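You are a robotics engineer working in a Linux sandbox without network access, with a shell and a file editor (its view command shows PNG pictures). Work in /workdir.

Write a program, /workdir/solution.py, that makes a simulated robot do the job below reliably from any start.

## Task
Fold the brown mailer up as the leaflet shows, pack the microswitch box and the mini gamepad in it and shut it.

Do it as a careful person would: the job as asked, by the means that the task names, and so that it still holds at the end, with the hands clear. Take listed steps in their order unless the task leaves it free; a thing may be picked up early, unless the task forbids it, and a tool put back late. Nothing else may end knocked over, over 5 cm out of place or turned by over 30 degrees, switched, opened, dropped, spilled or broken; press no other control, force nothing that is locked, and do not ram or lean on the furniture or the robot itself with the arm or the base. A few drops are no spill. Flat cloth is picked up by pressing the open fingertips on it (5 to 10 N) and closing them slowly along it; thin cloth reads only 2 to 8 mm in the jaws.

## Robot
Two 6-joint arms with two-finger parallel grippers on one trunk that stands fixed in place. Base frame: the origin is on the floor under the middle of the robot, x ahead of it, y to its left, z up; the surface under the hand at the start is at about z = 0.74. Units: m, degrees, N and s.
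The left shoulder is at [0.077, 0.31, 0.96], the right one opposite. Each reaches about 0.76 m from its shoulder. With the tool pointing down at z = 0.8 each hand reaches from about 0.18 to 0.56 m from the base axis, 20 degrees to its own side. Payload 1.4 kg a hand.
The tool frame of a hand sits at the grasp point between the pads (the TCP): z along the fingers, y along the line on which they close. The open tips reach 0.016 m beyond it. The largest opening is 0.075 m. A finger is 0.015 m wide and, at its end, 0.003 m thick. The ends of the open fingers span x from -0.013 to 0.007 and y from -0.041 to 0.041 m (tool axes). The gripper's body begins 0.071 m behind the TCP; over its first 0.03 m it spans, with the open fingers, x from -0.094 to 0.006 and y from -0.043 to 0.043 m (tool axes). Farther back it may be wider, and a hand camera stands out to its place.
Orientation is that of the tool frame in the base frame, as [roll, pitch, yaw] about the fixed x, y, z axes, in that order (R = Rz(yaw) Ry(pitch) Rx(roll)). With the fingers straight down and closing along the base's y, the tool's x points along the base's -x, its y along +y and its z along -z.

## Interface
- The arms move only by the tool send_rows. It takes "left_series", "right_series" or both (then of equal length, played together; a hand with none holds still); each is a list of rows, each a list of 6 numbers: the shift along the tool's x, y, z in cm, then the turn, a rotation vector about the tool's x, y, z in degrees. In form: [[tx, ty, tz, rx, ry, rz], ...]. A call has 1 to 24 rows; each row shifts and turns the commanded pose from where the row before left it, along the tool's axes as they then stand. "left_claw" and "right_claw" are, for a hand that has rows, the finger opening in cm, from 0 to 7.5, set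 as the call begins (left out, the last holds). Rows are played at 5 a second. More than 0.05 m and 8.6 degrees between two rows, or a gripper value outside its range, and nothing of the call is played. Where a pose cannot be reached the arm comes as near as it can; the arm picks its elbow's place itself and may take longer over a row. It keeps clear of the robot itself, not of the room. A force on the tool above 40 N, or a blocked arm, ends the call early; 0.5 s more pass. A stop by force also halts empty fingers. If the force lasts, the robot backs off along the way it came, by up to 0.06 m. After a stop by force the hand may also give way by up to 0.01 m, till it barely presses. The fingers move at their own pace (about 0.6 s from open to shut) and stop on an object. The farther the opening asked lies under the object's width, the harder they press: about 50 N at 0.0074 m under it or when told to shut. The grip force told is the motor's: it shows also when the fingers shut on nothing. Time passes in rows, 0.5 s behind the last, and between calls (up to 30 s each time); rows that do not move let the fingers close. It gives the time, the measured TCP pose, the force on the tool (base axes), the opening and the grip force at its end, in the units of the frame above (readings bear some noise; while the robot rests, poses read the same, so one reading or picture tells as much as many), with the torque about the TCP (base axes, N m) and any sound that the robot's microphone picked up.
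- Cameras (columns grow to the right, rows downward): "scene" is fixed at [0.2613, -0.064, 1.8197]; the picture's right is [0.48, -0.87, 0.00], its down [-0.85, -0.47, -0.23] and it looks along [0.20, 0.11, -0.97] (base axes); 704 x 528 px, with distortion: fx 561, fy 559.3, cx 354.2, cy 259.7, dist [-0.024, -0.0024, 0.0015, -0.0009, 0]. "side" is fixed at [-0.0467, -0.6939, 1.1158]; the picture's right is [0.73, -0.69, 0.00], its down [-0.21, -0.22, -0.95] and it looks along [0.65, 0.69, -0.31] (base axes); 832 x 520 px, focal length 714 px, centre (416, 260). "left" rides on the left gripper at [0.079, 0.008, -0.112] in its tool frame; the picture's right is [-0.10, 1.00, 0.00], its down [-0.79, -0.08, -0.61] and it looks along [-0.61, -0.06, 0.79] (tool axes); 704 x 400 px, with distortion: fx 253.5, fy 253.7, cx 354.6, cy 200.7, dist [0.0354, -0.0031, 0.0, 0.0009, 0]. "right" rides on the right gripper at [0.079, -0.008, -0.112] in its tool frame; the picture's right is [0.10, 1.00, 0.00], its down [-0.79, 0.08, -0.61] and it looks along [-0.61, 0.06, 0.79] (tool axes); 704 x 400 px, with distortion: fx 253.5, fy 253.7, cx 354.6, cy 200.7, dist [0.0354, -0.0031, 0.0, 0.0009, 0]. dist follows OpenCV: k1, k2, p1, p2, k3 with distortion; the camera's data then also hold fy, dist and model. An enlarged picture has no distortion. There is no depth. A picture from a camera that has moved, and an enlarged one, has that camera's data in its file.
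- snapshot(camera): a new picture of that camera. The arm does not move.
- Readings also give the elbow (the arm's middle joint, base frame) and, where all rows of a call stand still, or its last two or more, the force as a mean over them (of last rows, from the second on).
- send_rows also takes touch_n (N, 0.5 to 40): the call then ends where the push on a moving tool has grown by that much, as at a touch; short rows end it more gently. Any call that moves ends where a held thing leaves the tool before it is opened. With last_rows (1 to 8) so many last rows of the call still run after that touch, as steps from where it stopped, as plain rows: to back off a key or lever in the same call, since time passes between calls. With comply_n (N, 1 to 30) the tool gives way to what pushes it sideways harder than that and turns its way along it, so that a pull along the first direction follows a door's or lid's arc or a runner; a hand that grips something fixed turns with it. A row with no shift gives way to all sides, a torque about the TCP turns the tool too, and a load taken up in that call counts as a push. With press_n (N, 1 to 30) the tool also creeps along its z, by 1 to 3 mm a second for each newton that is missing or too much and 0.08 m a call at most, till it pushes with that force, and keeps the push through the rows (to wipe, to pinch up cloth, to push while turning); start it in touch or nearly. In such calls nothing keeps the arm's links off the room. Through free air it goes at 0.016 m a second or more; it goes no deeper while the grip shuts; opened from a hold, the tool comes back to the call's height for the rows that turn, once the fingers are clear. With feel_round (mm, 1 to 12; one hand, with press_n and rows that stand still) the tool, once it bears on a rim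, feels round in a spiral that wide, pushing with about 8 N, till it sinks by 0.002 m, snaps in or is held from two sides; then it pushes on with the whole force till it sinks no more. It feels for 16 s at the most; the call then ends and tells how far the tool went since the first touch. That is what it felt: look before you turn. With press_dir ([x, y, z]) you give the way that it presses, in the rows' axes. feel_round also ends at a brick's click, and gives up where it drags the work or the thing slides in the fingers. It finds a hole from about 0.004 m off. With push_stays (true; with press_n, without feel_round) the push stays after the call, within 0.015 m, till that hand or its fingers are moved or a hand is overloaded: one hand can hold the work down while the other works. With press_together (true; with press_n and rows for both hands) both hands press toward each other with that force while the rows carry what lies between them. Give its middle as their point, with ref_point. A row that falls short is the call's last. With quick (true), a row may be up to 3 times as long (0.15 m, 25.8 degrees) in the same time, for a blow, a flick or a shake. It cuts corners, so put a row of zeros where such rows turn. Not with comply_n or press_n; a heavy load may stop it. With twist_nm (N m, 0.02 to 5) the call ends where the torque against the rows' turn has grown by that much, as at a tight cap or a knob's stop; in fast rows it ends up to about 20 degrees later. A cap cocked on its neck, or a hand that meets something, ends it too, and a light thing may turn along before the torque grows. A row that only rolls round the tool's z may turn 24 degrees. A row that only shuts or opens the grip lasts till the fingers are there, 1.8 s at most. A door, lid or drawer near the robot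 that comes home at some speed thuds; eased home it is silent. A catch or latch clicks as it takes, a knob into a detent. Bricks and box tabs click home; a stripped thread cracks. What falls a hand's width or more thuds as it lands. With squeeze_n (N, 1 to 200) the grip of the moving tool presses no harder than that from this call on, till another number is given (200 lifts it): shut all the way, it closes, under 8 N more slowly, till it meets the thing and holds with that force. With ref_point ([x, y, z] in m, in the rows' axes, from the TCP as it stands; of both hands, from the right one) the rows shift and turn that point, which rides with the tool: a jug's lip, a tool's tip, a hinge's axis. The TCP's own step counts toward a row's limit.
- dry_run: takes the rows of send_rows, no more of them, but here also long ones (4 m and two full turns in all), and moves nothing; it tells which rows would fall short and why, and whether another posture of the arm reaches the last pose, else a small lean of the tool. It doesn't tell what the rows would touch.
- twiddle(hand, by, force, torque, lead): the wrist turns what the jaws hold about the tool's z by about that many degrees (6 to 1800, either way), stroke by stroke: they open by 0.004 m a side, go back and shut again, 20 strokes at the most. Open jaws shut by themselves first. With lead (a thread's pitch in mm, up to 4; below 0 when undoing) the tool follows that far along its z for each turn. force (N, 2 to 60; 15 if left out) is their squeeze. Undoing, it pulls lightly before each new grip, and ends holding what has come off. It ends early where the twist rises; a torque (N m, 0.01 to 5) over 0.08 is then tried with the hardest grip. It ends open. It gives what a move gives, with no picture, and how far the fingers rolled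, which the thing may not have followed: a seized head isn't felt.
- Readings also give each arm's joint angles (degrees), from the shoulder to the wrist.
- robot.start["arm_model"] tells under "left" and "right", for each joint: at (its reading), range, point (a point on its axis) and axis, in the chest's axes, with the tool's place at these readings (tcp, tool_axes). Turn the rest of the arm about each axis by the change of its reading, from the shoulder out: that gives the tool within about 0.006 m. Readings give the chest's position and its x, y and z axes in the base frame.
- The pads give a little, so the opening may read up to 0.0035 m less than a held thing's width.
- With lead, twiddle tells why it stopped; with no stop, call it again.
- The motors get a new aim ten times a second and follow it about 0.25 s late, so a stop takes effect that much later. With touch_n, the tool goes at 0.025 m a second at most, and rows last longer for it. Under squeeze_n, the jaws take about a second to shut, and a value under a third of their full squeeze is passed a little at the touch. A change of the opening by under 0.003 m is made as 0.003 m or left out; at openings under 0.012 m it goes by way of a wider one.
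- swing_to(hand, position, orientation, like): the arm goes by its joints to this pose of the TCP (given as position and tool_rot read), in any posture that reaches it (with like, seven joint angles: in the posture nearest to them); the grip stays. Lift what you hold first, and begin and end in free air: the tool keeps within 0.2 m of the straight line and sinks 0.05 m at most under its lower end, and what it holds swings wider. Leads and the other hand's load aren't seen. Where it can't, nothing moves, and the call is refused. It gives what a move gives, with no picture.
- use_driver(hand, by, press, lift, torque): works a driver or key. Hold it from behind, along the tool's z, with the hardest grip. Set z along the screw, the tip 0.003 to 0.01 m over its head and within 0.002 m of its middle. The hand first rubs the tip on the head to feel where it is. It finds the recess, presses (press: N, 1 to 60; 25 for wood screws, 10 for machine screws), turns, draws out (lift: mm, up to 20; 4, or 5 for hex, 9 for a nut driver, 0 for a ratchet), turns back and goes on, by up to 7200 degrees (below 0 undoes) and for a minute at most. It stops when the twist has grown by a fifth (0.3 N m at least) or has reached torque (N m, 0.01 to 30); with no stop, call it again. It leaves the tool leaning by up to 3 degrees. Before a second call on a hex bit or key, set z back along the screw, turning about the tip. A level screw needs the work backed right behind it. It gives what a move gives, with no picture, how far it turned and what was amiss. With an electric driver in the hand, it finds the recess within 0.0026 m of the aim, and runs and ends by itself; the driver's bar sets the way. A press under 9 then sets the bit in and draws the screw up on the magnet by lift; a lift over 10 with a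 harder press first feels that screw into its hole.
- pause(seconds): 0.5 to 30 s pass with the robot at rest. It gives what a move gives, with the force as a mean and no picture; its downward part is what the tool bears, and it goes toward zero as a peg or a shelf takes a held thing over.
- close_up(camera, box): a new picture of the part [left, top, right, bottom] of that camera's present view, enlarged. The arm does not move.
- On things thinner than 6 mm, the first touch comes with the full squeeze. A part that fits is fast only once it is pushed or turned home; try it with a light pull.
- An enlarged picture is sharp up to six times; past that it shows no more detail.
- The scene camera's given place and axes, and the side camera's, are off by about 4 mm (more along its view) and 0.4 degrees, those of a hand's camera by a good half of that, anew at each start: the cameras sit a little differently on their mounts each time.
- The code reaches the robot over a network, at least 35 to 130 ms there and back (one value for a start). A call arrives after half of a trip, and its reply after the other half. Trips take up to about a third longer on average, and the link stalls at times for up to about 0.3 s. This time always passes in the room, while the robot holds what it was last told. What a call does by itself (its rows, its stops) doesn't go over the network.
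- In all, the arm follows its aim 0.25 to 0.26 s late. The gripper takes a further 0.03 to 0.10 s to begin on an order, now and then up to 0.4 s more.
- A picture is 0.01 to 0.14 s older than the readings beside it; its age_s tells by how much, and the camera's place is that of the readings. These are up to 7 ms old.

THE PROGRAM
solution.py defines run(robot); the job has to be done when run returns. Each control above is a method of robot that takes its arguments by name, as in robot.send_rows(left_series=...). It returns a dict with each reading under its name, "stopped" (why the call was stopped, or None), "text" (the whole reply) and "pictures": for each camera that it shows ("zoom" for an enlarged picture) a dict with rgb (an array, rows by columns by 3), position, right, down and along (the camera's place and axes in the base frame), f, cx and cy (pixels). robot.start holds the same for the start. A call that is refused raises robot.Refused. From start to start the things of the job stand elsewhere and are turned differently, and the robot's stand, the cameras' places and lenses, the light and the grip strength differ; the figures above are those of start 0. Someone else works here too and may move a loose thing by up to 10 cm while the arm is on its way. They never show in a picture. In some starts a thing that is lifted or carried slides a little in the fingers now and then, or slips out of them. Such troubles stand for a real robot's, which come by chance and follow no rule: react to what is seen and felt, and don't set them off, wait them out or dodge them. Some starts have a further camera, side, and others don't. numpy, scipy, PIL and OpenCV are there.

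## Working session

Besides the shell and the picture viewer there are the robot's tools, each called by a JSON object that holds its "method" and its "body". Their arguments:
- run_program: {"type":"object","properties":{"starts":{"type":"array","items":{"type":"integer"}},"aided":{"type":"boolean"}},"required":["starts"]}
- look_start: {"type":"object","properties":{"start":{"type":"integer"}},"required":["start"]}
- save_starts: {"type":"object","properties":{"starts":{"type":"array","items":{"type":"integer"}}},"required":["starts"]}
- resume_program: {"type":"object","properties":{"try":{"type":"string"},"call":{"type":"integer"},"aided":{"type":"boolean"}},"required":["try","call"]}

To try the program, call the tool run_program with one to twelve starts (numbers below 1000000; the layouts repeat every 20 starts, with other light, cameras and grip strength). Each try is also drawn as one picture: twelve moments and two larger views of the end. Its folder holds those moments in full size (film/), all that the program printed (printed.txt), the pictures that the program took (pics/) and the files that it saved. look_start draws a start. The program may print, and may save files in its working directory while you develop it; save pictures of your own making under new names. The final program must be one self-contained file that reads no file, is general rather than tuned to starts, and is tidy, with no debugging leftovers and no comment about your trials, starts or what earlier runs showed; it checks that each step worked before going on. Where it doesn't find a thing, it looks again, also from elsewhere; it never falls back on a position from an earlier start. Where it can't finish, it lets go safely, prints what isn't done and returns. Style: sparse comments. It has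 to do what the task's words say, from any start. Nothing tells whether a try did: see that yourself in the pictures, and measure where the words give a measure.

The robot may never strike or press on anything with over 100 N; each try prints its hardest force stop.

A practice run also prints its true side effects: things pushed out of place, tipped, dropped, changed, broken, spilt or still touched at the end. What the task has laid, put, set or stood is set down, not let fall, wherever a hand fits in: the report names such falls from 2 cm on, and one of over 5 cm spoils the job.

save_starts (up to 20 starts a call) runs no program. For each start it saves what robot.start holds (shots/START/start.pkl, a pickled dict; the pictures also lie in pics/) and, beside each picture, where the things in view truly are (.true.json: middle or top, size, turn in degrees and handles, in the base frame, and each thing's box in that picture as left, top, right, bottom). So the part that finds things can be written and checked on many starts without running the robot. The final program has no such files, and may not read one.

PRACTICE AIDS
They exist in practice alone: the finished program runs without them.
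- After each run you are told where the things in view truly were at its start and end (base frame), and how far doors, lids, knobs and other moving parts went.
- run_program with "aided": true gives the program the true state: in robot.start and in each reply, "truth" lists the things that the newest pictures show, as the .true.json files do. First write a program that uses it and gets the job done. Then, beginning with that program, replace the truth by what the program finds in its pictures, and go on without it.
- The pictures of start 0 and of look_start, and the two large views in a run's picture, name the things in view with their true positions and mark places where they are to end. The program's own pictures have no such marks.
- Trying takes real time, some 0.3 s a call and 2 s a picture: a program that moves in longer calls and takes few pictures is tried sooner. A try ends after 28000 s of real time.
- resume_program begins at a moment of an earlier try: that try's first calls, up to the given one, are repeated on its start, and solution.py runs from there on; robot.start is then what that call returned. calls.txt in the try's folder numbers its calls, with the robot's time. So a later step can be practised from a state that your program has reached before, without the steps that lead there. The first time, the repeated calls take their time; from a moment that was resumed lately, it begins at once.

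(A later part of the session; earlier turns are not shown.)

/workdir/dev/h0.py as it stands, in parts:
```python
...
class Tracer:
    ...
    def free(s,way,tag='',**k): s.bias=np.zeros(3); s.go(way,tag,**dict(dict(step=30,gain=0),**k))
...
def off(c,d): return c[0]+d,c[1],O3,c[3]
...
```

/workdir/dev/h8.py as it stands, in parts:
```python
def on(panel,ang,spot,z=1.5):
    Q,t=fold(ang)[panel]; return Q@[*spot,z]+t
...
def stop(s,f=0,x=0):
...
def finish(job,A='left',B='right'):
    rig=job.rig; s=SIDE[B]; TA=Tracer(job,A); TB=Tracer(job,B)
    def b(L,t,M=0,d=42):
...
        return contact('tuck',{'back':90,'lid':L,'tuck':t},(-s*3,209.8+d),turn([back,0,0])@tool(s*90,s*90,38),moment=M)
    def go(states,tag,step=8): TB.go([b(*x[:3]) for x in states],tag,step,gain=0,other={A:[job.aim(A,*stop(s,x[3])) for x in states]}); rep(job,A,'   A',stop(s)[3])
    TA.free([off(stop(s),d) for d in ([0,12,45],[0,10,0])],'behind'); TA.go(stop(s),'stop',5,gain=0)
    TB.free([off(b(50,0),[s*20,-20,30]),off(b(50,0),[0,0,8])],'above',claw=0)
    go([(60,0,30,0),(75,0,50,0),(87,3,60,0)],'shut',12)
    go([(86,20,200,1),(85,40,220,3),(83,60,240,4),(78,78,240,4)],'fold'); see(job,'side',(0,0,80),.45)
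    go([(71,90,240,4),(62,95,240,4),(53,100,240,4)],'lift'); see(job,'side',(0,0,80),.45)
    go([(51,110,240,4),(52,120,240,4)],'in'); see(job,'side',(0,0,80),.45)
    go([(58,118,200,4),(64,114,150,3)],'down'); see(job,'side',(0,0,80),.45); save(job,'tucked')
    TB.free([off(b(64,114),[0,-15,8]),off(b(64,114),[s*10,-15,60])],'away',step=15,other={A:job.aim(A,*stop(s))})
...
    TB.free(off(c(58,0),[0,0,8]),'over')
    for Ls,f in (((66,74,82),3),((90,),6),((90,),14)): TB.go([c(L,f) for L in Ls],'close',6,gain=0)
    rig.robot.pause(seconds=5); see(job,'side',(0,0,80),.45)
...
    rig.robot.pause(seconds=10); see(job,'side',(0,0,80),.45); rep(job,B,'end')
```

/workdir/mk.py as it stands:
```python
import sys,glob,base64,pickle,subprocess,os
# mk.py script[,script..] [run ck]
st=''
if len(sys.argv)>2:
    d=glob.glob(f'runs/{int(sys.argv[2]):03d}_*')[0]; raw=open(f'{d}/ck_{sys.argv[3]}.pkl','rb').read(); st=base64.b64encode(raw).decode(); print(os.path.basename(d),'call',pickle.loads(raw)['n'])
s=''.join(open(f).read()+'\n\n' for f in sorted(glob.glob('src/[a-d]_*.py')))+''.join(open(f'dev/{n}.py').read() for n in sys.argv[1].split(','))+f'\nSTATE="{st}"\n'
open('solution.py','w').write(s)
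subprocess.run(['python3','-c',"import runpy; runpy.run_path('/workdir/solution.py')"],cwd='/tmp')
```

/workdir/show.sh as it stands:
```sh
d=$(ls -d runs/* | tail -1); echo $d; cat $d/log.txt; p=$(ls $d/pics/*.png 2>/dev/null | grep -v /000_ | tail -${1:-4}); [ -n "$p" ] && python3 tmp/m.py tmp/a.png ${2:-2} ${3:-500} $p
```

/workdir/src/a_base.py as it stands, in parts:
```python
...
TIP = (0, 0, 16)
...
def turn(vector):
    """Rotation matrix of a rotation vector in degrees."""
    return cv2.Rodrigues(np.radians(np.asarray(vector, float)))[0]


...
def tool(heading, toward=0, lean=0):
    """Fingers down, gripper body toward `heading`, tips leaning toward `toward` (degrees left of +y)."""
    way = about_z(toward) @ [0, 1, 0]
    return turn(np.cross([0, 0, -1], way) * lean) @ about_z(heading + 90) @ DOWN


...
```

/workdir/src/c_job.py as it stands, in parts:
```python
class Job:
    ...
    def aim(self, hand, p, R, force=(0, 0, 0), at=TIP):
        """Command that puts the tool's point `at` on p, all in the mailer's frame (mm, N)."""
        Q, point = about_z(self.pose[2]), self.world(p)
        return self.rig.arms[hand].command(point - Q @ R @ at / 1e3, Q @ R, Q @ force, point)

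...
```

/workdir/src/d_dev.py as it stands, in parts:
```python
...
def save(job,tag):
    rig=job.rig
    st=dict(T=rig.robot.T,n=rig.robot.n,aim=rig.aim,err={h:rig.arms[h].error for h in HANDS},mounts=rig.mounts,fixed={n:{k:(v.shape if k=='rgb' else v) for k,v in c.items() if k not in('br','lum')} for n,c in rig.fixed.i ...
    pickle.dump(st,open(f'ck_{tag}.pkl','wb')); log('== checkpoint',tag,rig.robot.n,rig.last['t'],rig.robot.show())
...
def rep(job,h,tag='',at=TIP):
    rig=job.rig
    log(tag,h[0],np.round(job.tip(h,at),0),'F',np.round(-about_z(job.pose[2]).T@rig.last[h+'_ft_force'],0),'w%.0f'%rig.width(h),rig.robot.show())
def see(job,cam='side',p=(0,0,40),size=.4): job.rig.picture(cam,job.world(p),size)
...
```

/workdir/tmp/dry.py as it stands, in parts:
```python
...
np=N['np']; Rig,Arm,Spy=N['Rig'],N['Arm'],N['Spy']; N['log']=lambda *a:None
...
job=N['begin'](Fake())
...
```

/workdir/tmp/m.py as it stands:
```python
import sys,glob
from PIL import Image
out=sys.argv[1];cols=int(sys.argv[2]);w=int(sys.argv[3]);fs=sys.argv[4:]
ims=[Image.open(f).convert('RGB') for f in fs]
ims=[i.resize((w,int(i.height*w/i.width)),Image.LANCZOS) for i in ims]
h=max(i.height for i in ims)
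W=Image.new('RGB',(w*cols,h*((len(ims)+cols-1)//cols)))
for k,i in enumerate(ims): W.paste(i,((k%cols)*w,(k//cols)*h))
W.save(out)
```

View /workdir/tmp/a.png

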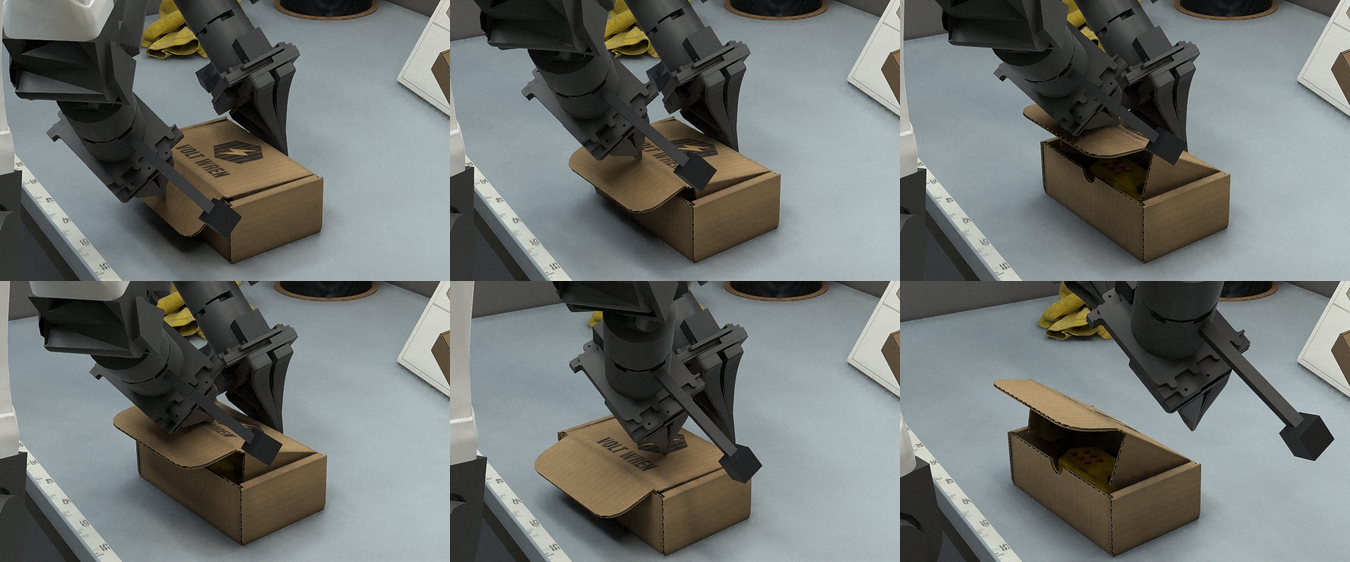

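```bash
cd /workdir
python3 - <<'E'
s=open('dev/h8.py').read()
i=s.index("    go([(86,20,200,1)"); j=s.index("    TB.free([off(b(64,114)")
s=s[:i]+'''    go([(86,20,250,1),(86,40,300,3),(86,50,300,4)],'fold')
    def e(L,t,back,F):
        p=on('tuck',{'back':90,'lid':L,'tuck':t},(0,263.5)); d=np.array([0,51.5,62])-p
        return p+[0,-4,-12],turn([back,0,0])@tool(s*90,s*90,38),F*d/np.linalg.norm(d),TP
    def push(states,tag): TB.go([e(*x) for x in states],tag,8,gain=0,other={A:[job.aim(A,*stop(s,x[3]*.7)) for x in states]}); rep(job,A,'   A',stop(s)[3])
    push([(86,52,24,5)],'past'); see(job,'side',(0,0,80),.45)
    push([(75,60,20,7),(62,74,15,6)],'up'); see(job,'side',(0,0,80),.45)
    push([(53,92,15,5),(48,110,15,5)],'crease'); see(job,'side',(0,0,80),.45)
    push([(50,85,15,2),(52,55,15,0)],'relax'); TB.free(off(e(52,55,15,0),[0,-10,0]),'clear'); save(job,'creased')
    TB.free(off(b(52,58,0,38),[0,-8,4]),'face',step=15)
    go([(52,70,60,0),(52,85,120,2),(52,100,180,3),(52,118,240,4)],'in'); see(job,'side',(0,0,80),.45)
    go([(58,117,200,4),(64,114,150,3)],'down'); see(job,'side',(0,0,80),.45); save(job,'tucked')
'''+s[j:]
open('dev/h8.py','w').write(s)
E
python3 mk.py h0,h2,h3,h4,h5,h6,h7,h8,s 54 pinned; python3 tmp/dry.py back=88 x=.405
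```

```text
054_start7 call 255
dry ok
```

{"method": "resume_program", "body": {"try": "054_start7", "call": 255, "aided": true}}

```text
start 7: the program ran to its end; ended at 612 s after 29 calls; force stops 0; side effects: none; picture: runs/056_start7/film.png
truly, at the start (base frame, m): brown mailer middle [0.412, -0.028, 0.741], turned -83.0 degrees; microswitch box middle [0.514, -0.332, 0.748], turned -22.0 degrees; brown mailer inside top [0.416, -0.027, 0.743], turned -83.0 degrees; mini gamepad middle [0.439, 0.347, 0.748], turned -146.0 degrees; brown mailer right front ear middle [0.347, -0.145, 0.741], turned to -0.0 degrees (shut 90.0, open 0.0); brown mailer front wall middle [0.332, -0.038, 0.741], turned to 0.0 degrees (shut 90.0, open 0.0); brown mailer right outer wall middle [0.428, -0.145, 0.741], turned to -0.0 degrees (shut 90.0, open 0.0); brown mailer right wall top middle [0.432, -0.177, 0.741], turned to -0.0 degrees (shut 90.0, open 0.0); brown mailer right inner wall middle [0.436, -0.209, 0.741], turned to -0.0 degrees (shut 90.0, open 0.0); brown mailer left front ear middle [0.32, 0.069, 0.741], turned to -0.0 degrees (shut 90.0, open 0.0); brown mailer right back ear middle [0.505, -0.124, 0.741], turned to 0.0 degrees (shut 90.0, open 0.0); brown mailer back wall middle [0.493, -0.017, 0.741], turned to -0.0 degrees (shut 90.0, open 0.0); brown mailer left outer wall middle [0.397, 0.089, 0.741], turned to -0.0 degrees (shut 90.0, open 0.0); brown mailer left wall top middle [0.393, 0.122, 0.741], turned to -0.0 degrees (shut 90.0, open 0.0); brown mailer left back ear middle [0.477, 0.089, 0.741], turned to 0.0 degrees (shut 90.0, open 0.0); brown mailer right lid wing middle [0.584, -0.105, 0.741], turned to 0.0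 degrees (shut 90.0, open 0.0)
truly, at the end (base frame, m): brown mailer middle [0.371, 0.001, 0.741], turned -88.0 degrees; mini gamepad middle [0.373, 0.008, 0.768], turned 91.0 degrees; brown mailer right lid wing middle [0.37, -0.072, 0.812], turned to 98.4 degrees (shut 90.0, open 0.0); brown mailer right wall top middle [0.373, -0.084, 0.801], turned to 84.7 degrees (shut 90.0, open 0.0); brown mailer left wall top middle [0.369, 0.087, 0.801], turned to 80.5 degrees (shut 90.0, open 0.0); brown mailer left lid wing middle [0.366, 0.076, 0.812], turned to 96.6 degrees (shut 90.0, open 0.0); brown mailer left back ear middle [0.397, 0.087, 0.769], turned to 89.5 degrees (shut 90.0, open 0.0); brown mailer right outer wall middle [0.373, -0.087, 0.771], turned to 89.6 degrees (shut 90.0, open 0.0); brown mailer right inner wall middle [0.373, -0.08, 0.772], turned to 94.5 degrees (shut 90.0, open 0.0); brown mailer left outer wall middle [0.368, 0.09, 0.771], turned to 89.6 degrees (shut 90.0, open 0.0); brown mailer left inner wall middle [0.369, 0.083, 0.773], turned to 98.7 degrees (shut 90.0, open 0.0); brown mailer lid middle [0.38, 0.002, 0.829], turned to 53.7 degrees (shut 90.0, open 0.0); brown mailer left front ear middle [0.34, 0.086, 0.769], turned to 89.5 degrees (shut 90.0, open 0.0); brown mailer tuck flap middle [0.315, 0.0, 0.864], turned to 21.0 degrees (shut 90.0, open 0.0); brown mailer back wall middle [0.422, 0.003, 0.771], turned to 91.2 degrees (shut 90.0, open 0.0); brown mailer front wall middle [0.32, 0.0, 0.771], turned to 90.8 degrees (shut 90.0, open 0.0)
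truly, parts that move: brown mailer right front ear turns from 90 (shut) to 0 (open) degrees: -0 at the start, -0 to 89.5 on the way, 89.4 at the end; brown mailer front wall turns from 90 (shut) to 0 (open) degrees: 0 at the start, 0 to 91.4 on the way, 90.8 at the end; brown mailer right outer wall turns from 90 (shut) to 0 (open) degrees: -0 at the start, -0 to 89.6 on the way, 89.6 at the end; brown mailer right wall top turns from 90 (shut) to 0 (open) degrees: -0 at the start, -0 to 84.8 on the way, 84.7 at the end; brown mailer right inner wall turns from 90 (shut) to 0 (open) degrees: -0 at the start, -0 to 94.5 on the way, 94.5 at the end; brown mailer left front ear turns from 90 (shut) to 0 (open) degrees: -0 at the start, -0 to 89.5 on the way, 89.5 at the end; brown mailer right back ear turns from 90 (shut) to 0 (open) degrees: 0 at the start, 0 to 0 on the way, 0 at the end; brown mailer back wall turns from 90 (shut) to 0 (open) degrees: -0 at the start, -0 to 91.3 on the way, 91.2 at the end
```

```bash
cd /workdir && sh show.sh 7 3 450 | sed -E 's/(bear|fear|inner|outer|top|wing)[LR]=[0-9]+ //g' | cut -c1-200
```

```text
runs/056_start7
 l [-15  33  98] e [-3  3 -1] F [-3 -8 -1] w0 back=91 front=90 lid=54 tuck=1 | 0.405 -0.001 -89
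behind l [-21  63  60] e [-1  1 -2] F [-4 -7  2] w0 back=91 front=90 lid=54 tuck=1 | 0.405 -0.001 -89
stop l [-21  53  60] e [1 0 3] F [-1 -3  1] w0 back=91 front=90 lid=53 tuck=1 | 0.404 -0.001 -89
above r [  2 -54 159] e [-2  3  1] F [-2  2  0] w0 back=91 front=90 lid=53 tuck=1 | 0.404 -0.001 -89
shut r [  2 -90  67] e [-1  1 -1] F [ 0 -1 -3] w0 back=91 front=90 lid=86 tuck=1 | 0.404 -0.001 -89
   A l [-22.  53.  57.] F [-2. -2.  2.] w0 back=91 front=90 lid=86 tuck=1 | 0.404 -0.001 -89
fold r [  2 -77  39] e [-4  0 -1] F [-3  7 -8] w0 back=91 front=91 lid=86 tuck=48 | 0.404 -0.001 -88
   A l [-22.  54.  58.] F [ 2. -2. -2.] w0 back=91 front=91 lid=86 tuck=48 | 0.404 -0.001 -88
past r [  0 -87  16] e [  8 -18 -23] F [-6  7 -9] w0 back=91 front=91 lid=86 tuck=56 | 0.413 0.007 -90
   A l [-27.  62.  59.] F [ 1. -5. -3.] w0 back=91 front=91 lid=86 tuck=56 | 0.413 0.007 -90
up r [  0 -77  57] e [  8 -24 -15] F [-2  5 -2] w0 back=91 front=91 lid=83 tuck=29 | 0.412 0.005 -89
   A l [-24.  59.  61.] F [ 2. -5. -5.] w0 back=91 front=91 lid=83 tuck=29 | 0.412 0.005 -89
crease r [  0 -46  65] e [  6 -32 -21] F [-2  2 -1] w0 back=91 front=91 lid=73 tuck=27 | 0.411 0.004 -88
   A l [-24.  58.  61.] F [ 0. -4. -4.] w0 back=91 front=91 lid=73 tuck=27 | 0.411 0.004 -88
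relax r [  0 -82  94] e [ 3 -4 -2] F [ 2 -3  0] w0 back=91 front=91 lid=70 tuck=26 | 0.404 0.003 -89
   A l [-22.  52.  59.] F [ 0.  0. -0.] w0 back=91 front=91 lid=70 tuck=26 | 0.404 0.003 -89
clear r [  0 -92  94] e [ 2 -1  0] F [ 1 -3  0] w0 back=91 front=91 lid=70 tuck=26 | 0.404 0.003 -89
== checkpoint creased 269 574.7 back=91 front=91 lid=70 tuck=26 | 0.404 0.003 -89
face r [  2 -73 113] e [0 3 3] F [ 2 -2  0] w0 back=91 front=91 lid=61 tuck=27 | 0.404 0.003 -89
in r [  2 -36  79] e [ -2 -24 -21] F [-4  3 -4] w0 back=91 front=91 lid=58 tuck=26 | 0.403 0.002 -87
   A l [-20.  50.  61.] F [ 1.  1. -5.] w0 back=91 front=91 lid=58 tuck=26 | 0.403 0.002 -87
down r [  2 -41  60] e [  2 -26 -26] F [-1 -1 -1] w0 back=91 front=91 lid=70 tuck=26 | 0.402 0.002 -87
   A l [-21.  49.  60.] F [ 0. -2. -4.] w0 back=91 front=91 lid=70 tuck=26 | 0.402 0.002 -87
== checkpoint tucked 274 581.0 back=91 front=91 lid=70 tuck=26 | 0.402 0.002 -87
away r [ 12 -56 120] e [0 2 3] F [3 0 4] w0 back=91 front=91 lid=54 tuck=26 | 0.370 0.001 -88
over r [ 20 -18 114] e [ 1  2 -1] F [-3  6  0] w0 back=91 front=91 lid=54 tuck=26 | 0.370 0.001 -88
close r [ 20 -32  74] e [0 1 1] F [ 0 -1 -3] w0 back=91 front=91 lid=81 tuck=26 | 0.370 0.001 -88
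close r [ 20 -34  62] e [ 0  0 -6] F [ -2   3 -14] w0 back=91 front=91 lid=87 tuck=23 | 0.370 0.001 -88
close r [ 20 -34  62] e [ 2  0 -6] F [ -2   2 -17] w0 back=91 front=91 lid=87 tuck=21 | 0.370 0.001 -88
clear r [160 -34 152] e [1 3 4] F [1 1 2] w0 back=91 front=91 lid=54 tuck=21 | 0.371 0.001 -88
end r [159. -36. 148.] F [1. 1. 2.] w0 back=91 front=91 lid=54 tuck=21 | 0.371 0.001 -88
== checkpoint end 284 601.4 back=91 front=91 lid=54 tuck=21 | 0.371 0.001 -88
```

View /workdir/tmp/a.png

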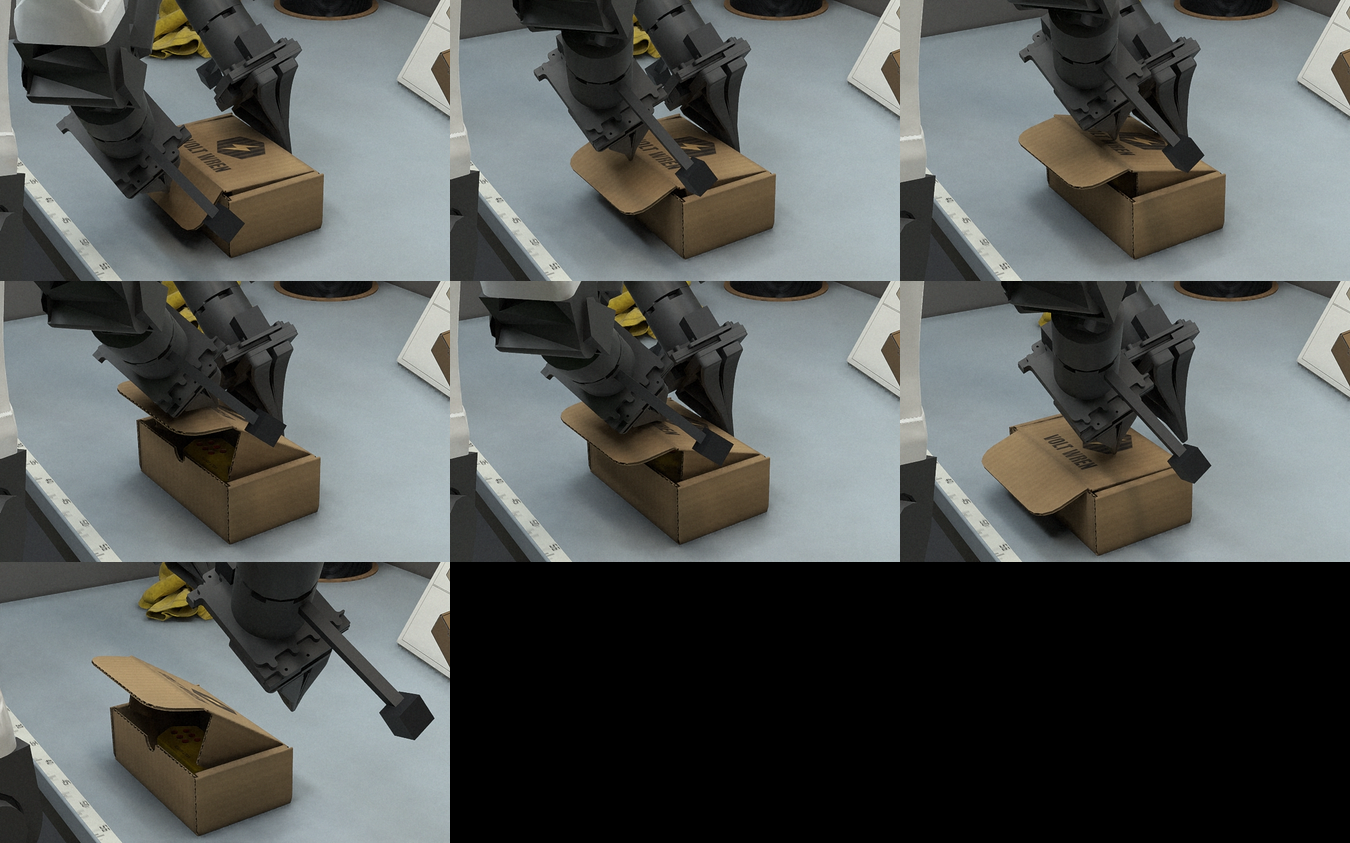

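```bash
cd /workdir && ls && cat dev/h8.py && cat dev/s.py && cat dev/h0.py
```

```text
dev
mk.py
mk.sh
pics
rec.pkl
runs
shots
show.sh
solution.py
src
start0
tmp
def on(panel,ang,spot,z=1.5):
    Q,t=fold(ang)[panel]; return Q@[*spot,z]+t
RA=lambda s:tool(-s*65,-s*105,33)
def pin(s,L,N): p,R,f,at=contact('lid',{'back':90,'lid':L},(-s*10,110.6+26),RA(s),moment=1e3); return p,R,N*f/np.linalg.norm(f),at
def tilt_lid(job,A,B,top=48):
    rig=job.rig; s=SIDE[B]; T=Tracer(job,B); TA=Tracer(job,A); R0=tool(s*90,s*90,25)
    P=lambda L,y=236,f=0,x=25:(on('tuck',{'back':90,'lid':L},(s*x,y)),turn([L,0,0])@R0,np.array([0,0,-f]),TP)
    T.free([off(P(0),[s*120,-30,10]),off(P(0),[s*70,-5,45]),P(0,280,0,45)],'over',claw=36); T.free(P(0),'down',step=15); rig.grip(B,0)
    T.go([P(L,f=3) for L in (0,8,16,24,32,40,top)],top,8,gain=0)
    R=P(top)[1]; Q=lambda L,w:(on('tuck',{'back':90,'lid':L},(s*25,236),0),R,np.array([0,0,-2.]),jaw(R,w,(0,1,0),0))
    T.go([Q(top+2,12)]*2,'open',claw=12,gain=0); T.go([Q(top+6,22)]*2,'open',claw=22,gain=0);  T.go([Q(top+12,32)]*2,'open',claw=32,gain=0)
    T.go([Q(L,32) for L in (70,82)],'flat',8,gain=0); see(job,'side',(0,0,80),.45)
    TA.free([off(pin(s,85,0),d) for d in ([-s*120,20,70],[0,5,25],[0,0,8])],'A',claw=0); TA.go(pin(s,88,3),'touch',4,gain=0); TA.go(pin(s,88,10),'press',5,gain=0)
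    c=Q(82,32); T.free([off(c,-R[:,2]*45),off(c,-R[:,2]*45+[0,0,50])],'off',step=15); see(job,'side',(0,0,80),.45); save(job,'pinned')
def stop(s,f=0,x=0):
    p,R,_,at=contact('back',{'back':90},(x+s*6,51.5+40),turn([14,0,0])@tool(-s*90,-s*90,42)); return p,R,f*np.array([0,-1,-.7]),at
def finish(job,A='left',B='right'):
    rig=job.rig; s=SIDE[B]; TA=Tracer(job,A); TB=Tracer(job,B)
    def b(L,t,M=0,d=42):
        back=np.interp(L+t,(90,170),(20,35))
        return contact('tuck',{'back':90,'lid':L,'tuck':t},(-s*3,209.8+d),turn([back,0,0])@tool(s*90,s*90,38),moment=M)
    def go(states,tag,step=8): TB.go([b(*x[:3]) for x in states],tag,step,gain=0,other={A:[job.aim(A,*stop(s,x[3])) for x in states]}); rep(job,A,'   A',stop(s)[3])
    TA.free([off(stop(s),d) for d in ([0,12,45],[0,10,0])],'behind'); TA.go(stop(s),'stop',5,gain=0)
    TB.free([off(b(50,0),[s*20,-20,30]),off(b(50,0),[0,0,8])],'above',claw=0)
    go([(60,0,30,0),(75,0,50,0),(87,3,60,0)],'shut',12)
    go([(86,20,250,1),(86,40,300,3),(86,50,300,4)],'fold')
    def e(L,t,back,F):
        p=on('tuck',{'back':90,'lid':L,'tuck':t},(0,263.5)); d=np.array([0,51.5,62])-p
        return p+[0,-4,-12],turn([back,0,0])@tool(s*90,s*90,38),F*d/np.linalg.norm(d),TP
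    def push(states,tag): TB.go([e(*x) for x in states],tag,8,gain=0,other={A:[job.aim(A,*stop(s,x[3]*.7)) for x in states]}); rep(job,A,'   A',stop(s)[3])
    push([(86,52,24,5)],'past'); see(job,'side',(0,0,80),.45)
    push([(75,60,20,7),(62,74,15,6)],'up'); see(job,'side',(0,0,80),.45)
    push([(53,92,15,5),(48,110,15,5)],'crease'); see(job,'side',(0,0,80),.45)
    push([(50,85,15,2),(52,55,15,0)],'relax'); TB.free(off(e(52,55,15,0),[0,-10,0]),'clear'); save(job,'creased')
    TB.free(off(b(52,58,0,38),[0,-8,4]),'face',step=15)
    go([(52,70,60,0),(52,85,120,2),(52,100,180,3),(52,118,240,4)],'in'); see(job,'side',(0,0,80),.45)
    go([(58,117,200,4),(64,114,150,3)],'down'); see(job,'side',(0,0,80),.45); save(job,'tucked')
    TB.free([off(b(64,114),[0,-15,8]),off(b(64,114),[s*10,-15,60])],'away',step=15,other={A:job.aim(A,*stop(s))})
    c=lambda L,f:(*contact('lid',{'back':90,'lid':L},(s*15,195),turn([20,0,0])@tool(s*90,s*90,38))[:2],np.array([0,0,-f]),TP)
    TB.free(off(c(58,0),[0,0,8]),'over')
    for Ls,f in (((66,74,82),3),((90,),6),((90,),14)): TB.go([c(L,f) for L in Ls],'close',6,gain=0)
    rig.robot.pause(seconds=5); see(job,'side',(0,0,80),.45)
    TB.free([c(90,0),off(c(90,0),[s*20,0,50]),off(c(90,0),[s*140,0,90])],'clear',step=15,other={A:[job.aim(A,*off(stop(s),d)) for d in ([0,10,0],[-s*40,10,40],[-s*140,0,90])]})
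    rig.robot.pause(seconds=10); see(job,'side',(0,0,80),.45); rep(job,B,'end')
def script(job): job.locate(); Tracer(job,'left').free([pin(1,88,0),off(pin(1,88,0),[0,8,35])],step=10); job.locate(); finish(job)
def follow(job):
    if getattr(job,'held',None) is None: return
    h,at,p,yaw=job.held; q,R=job.rig.pose(h); a=np.degrees(np.arctan2(R[1,1],R[0,1]))+yaw
    job.pose=np.array([*(q+(R@at-about_z(a)@p)/1e3)[:2],wrap(a)])
def attach(job,h,at=np.array([0,0,5.])):
    R=job.rig.pose(h)[1]; job.held=h,at,job.tip(h,at),job.pose[2]-np.degrees(np.arctan2(R[1,1],R[0,1]))
class Tracer:
    def __init__(s,job,hand): s.job,s.hand,s.bias=job,hand,np.zeros(3)
    def go(s,way,tag='',step=12,gain=.7,limit=22,other=None,claw=None):
        job=s.job; way=way if isinstance(way,list) else [way]
        ways={s.hand:[job.aim(s.hand,np.array(p)+s.bias,R,f,at) for p,R,f,at in way]}; ways.update(other or {})
        job.rig.move(ways,step=step,again=2,claws=None if claw is None else {s.hand:claw}); follow(job)
        e=way[-1][0]-job.tip(s.hand,way[-1][3]); s.bias=s.bias+gain*e; s.bias*=min(1,limit/(np.linalg.norm(s.bias)+1e-9))
        log(tag,s.hand[0],np.round(way[-1][0]).astype(int),'e',np.round(e).astype(int),'F',np.round(-about_z(job.pose[2]).T@job.rig.last[s.hand+'_ft_force']).astype(int),'w%.0f'%job.rig.width(s.hand),job.rig.robot.show())
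        return e
    def free(s,way,tag='',**k): s.bias=np.zeros(3); s.go(way,tag,**dict(dict(step=30,gain=0),**k))
O3=np.zeros(3); TP=np.array(TIP,float)
class Pusher:
    def __init__(s,job,hand,X,R,at,y0,r,z0=0): s.__dict__.update(locals())
    def W(s,y,z,f=(0,0)): return s.job.aim(s.hand,(s.X,y,z),s.R,(0,*f),s.at)
    def arc(s,t,N=0,T=0,back=0,up=0,r=None):
        c,n=polar(t); r=r or s.r; return s.W(s.y0-r*c-back,s.z0+r*n+up,(N*c+T*n,-N*n+T*c))
    def go(s,way,tag='',step=12,**k): s.job.rig.move({s.hand:way},step=step,**k); rep(s.job,s.hand,tag,s.at)
def finger_points():
    out=[]
    for z in np.arange(16,-62,-2.):
        x0=np.interp(-z,[-16,3,22,35,48],[-6,-25,-45,-60,-94]); t=np.interp(-z,[-16,10,45,62],[2,7,23,25])
        for x in np.linspace(x0,6,int((6-x0)/3)+2): out+=[(x,0,z),(x,t*np.interp(x,[-94,-40,6],[.3,.8,1]),z)]
    return np.array(out)
FINGER=finger_points()
def contact(panel,ang,spot,R,width=0,side=None,moment=0):
    Q,t=fold(ang)[panel]; _,pivot,axis,poly=PANELS[panel]
    signs=(1,-1) if side is None else (np.sign(R[:,1]@side),)
    pts=np.concatenate([(FINGER+[0,width/2,0])*[1,s,1] for s in signs]); end=np.array([0,np.mean(signs)*width/2,16])
    flat=(pts-end)@R.T@Q+[*spot,0]; P=np.array(poly,'f4')
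    inside=np.array([cv2.pointPolygonTest(P,(float(x),float(y)),False)>=0 for x,y in flat[:,:2]])
    k=np.argmax(np.where(inside,flat[:,2],-1e3)); d=flat[k,:2]-pivot; lever=abs(d[0]*axis[1]-d[1]*axis[0])
    return Q@[*flat[k,:2],0]+t,R,Q[:,2]*moment/max(lever,15),pts[k]
def off(c,d): return c[0]+d,c[1],O3,c[3]
def blend(table,u): return [np.interp(u,[r[0] for r in table],[r[i] for r in table]) for i in range(1,len(table[0]))]
```

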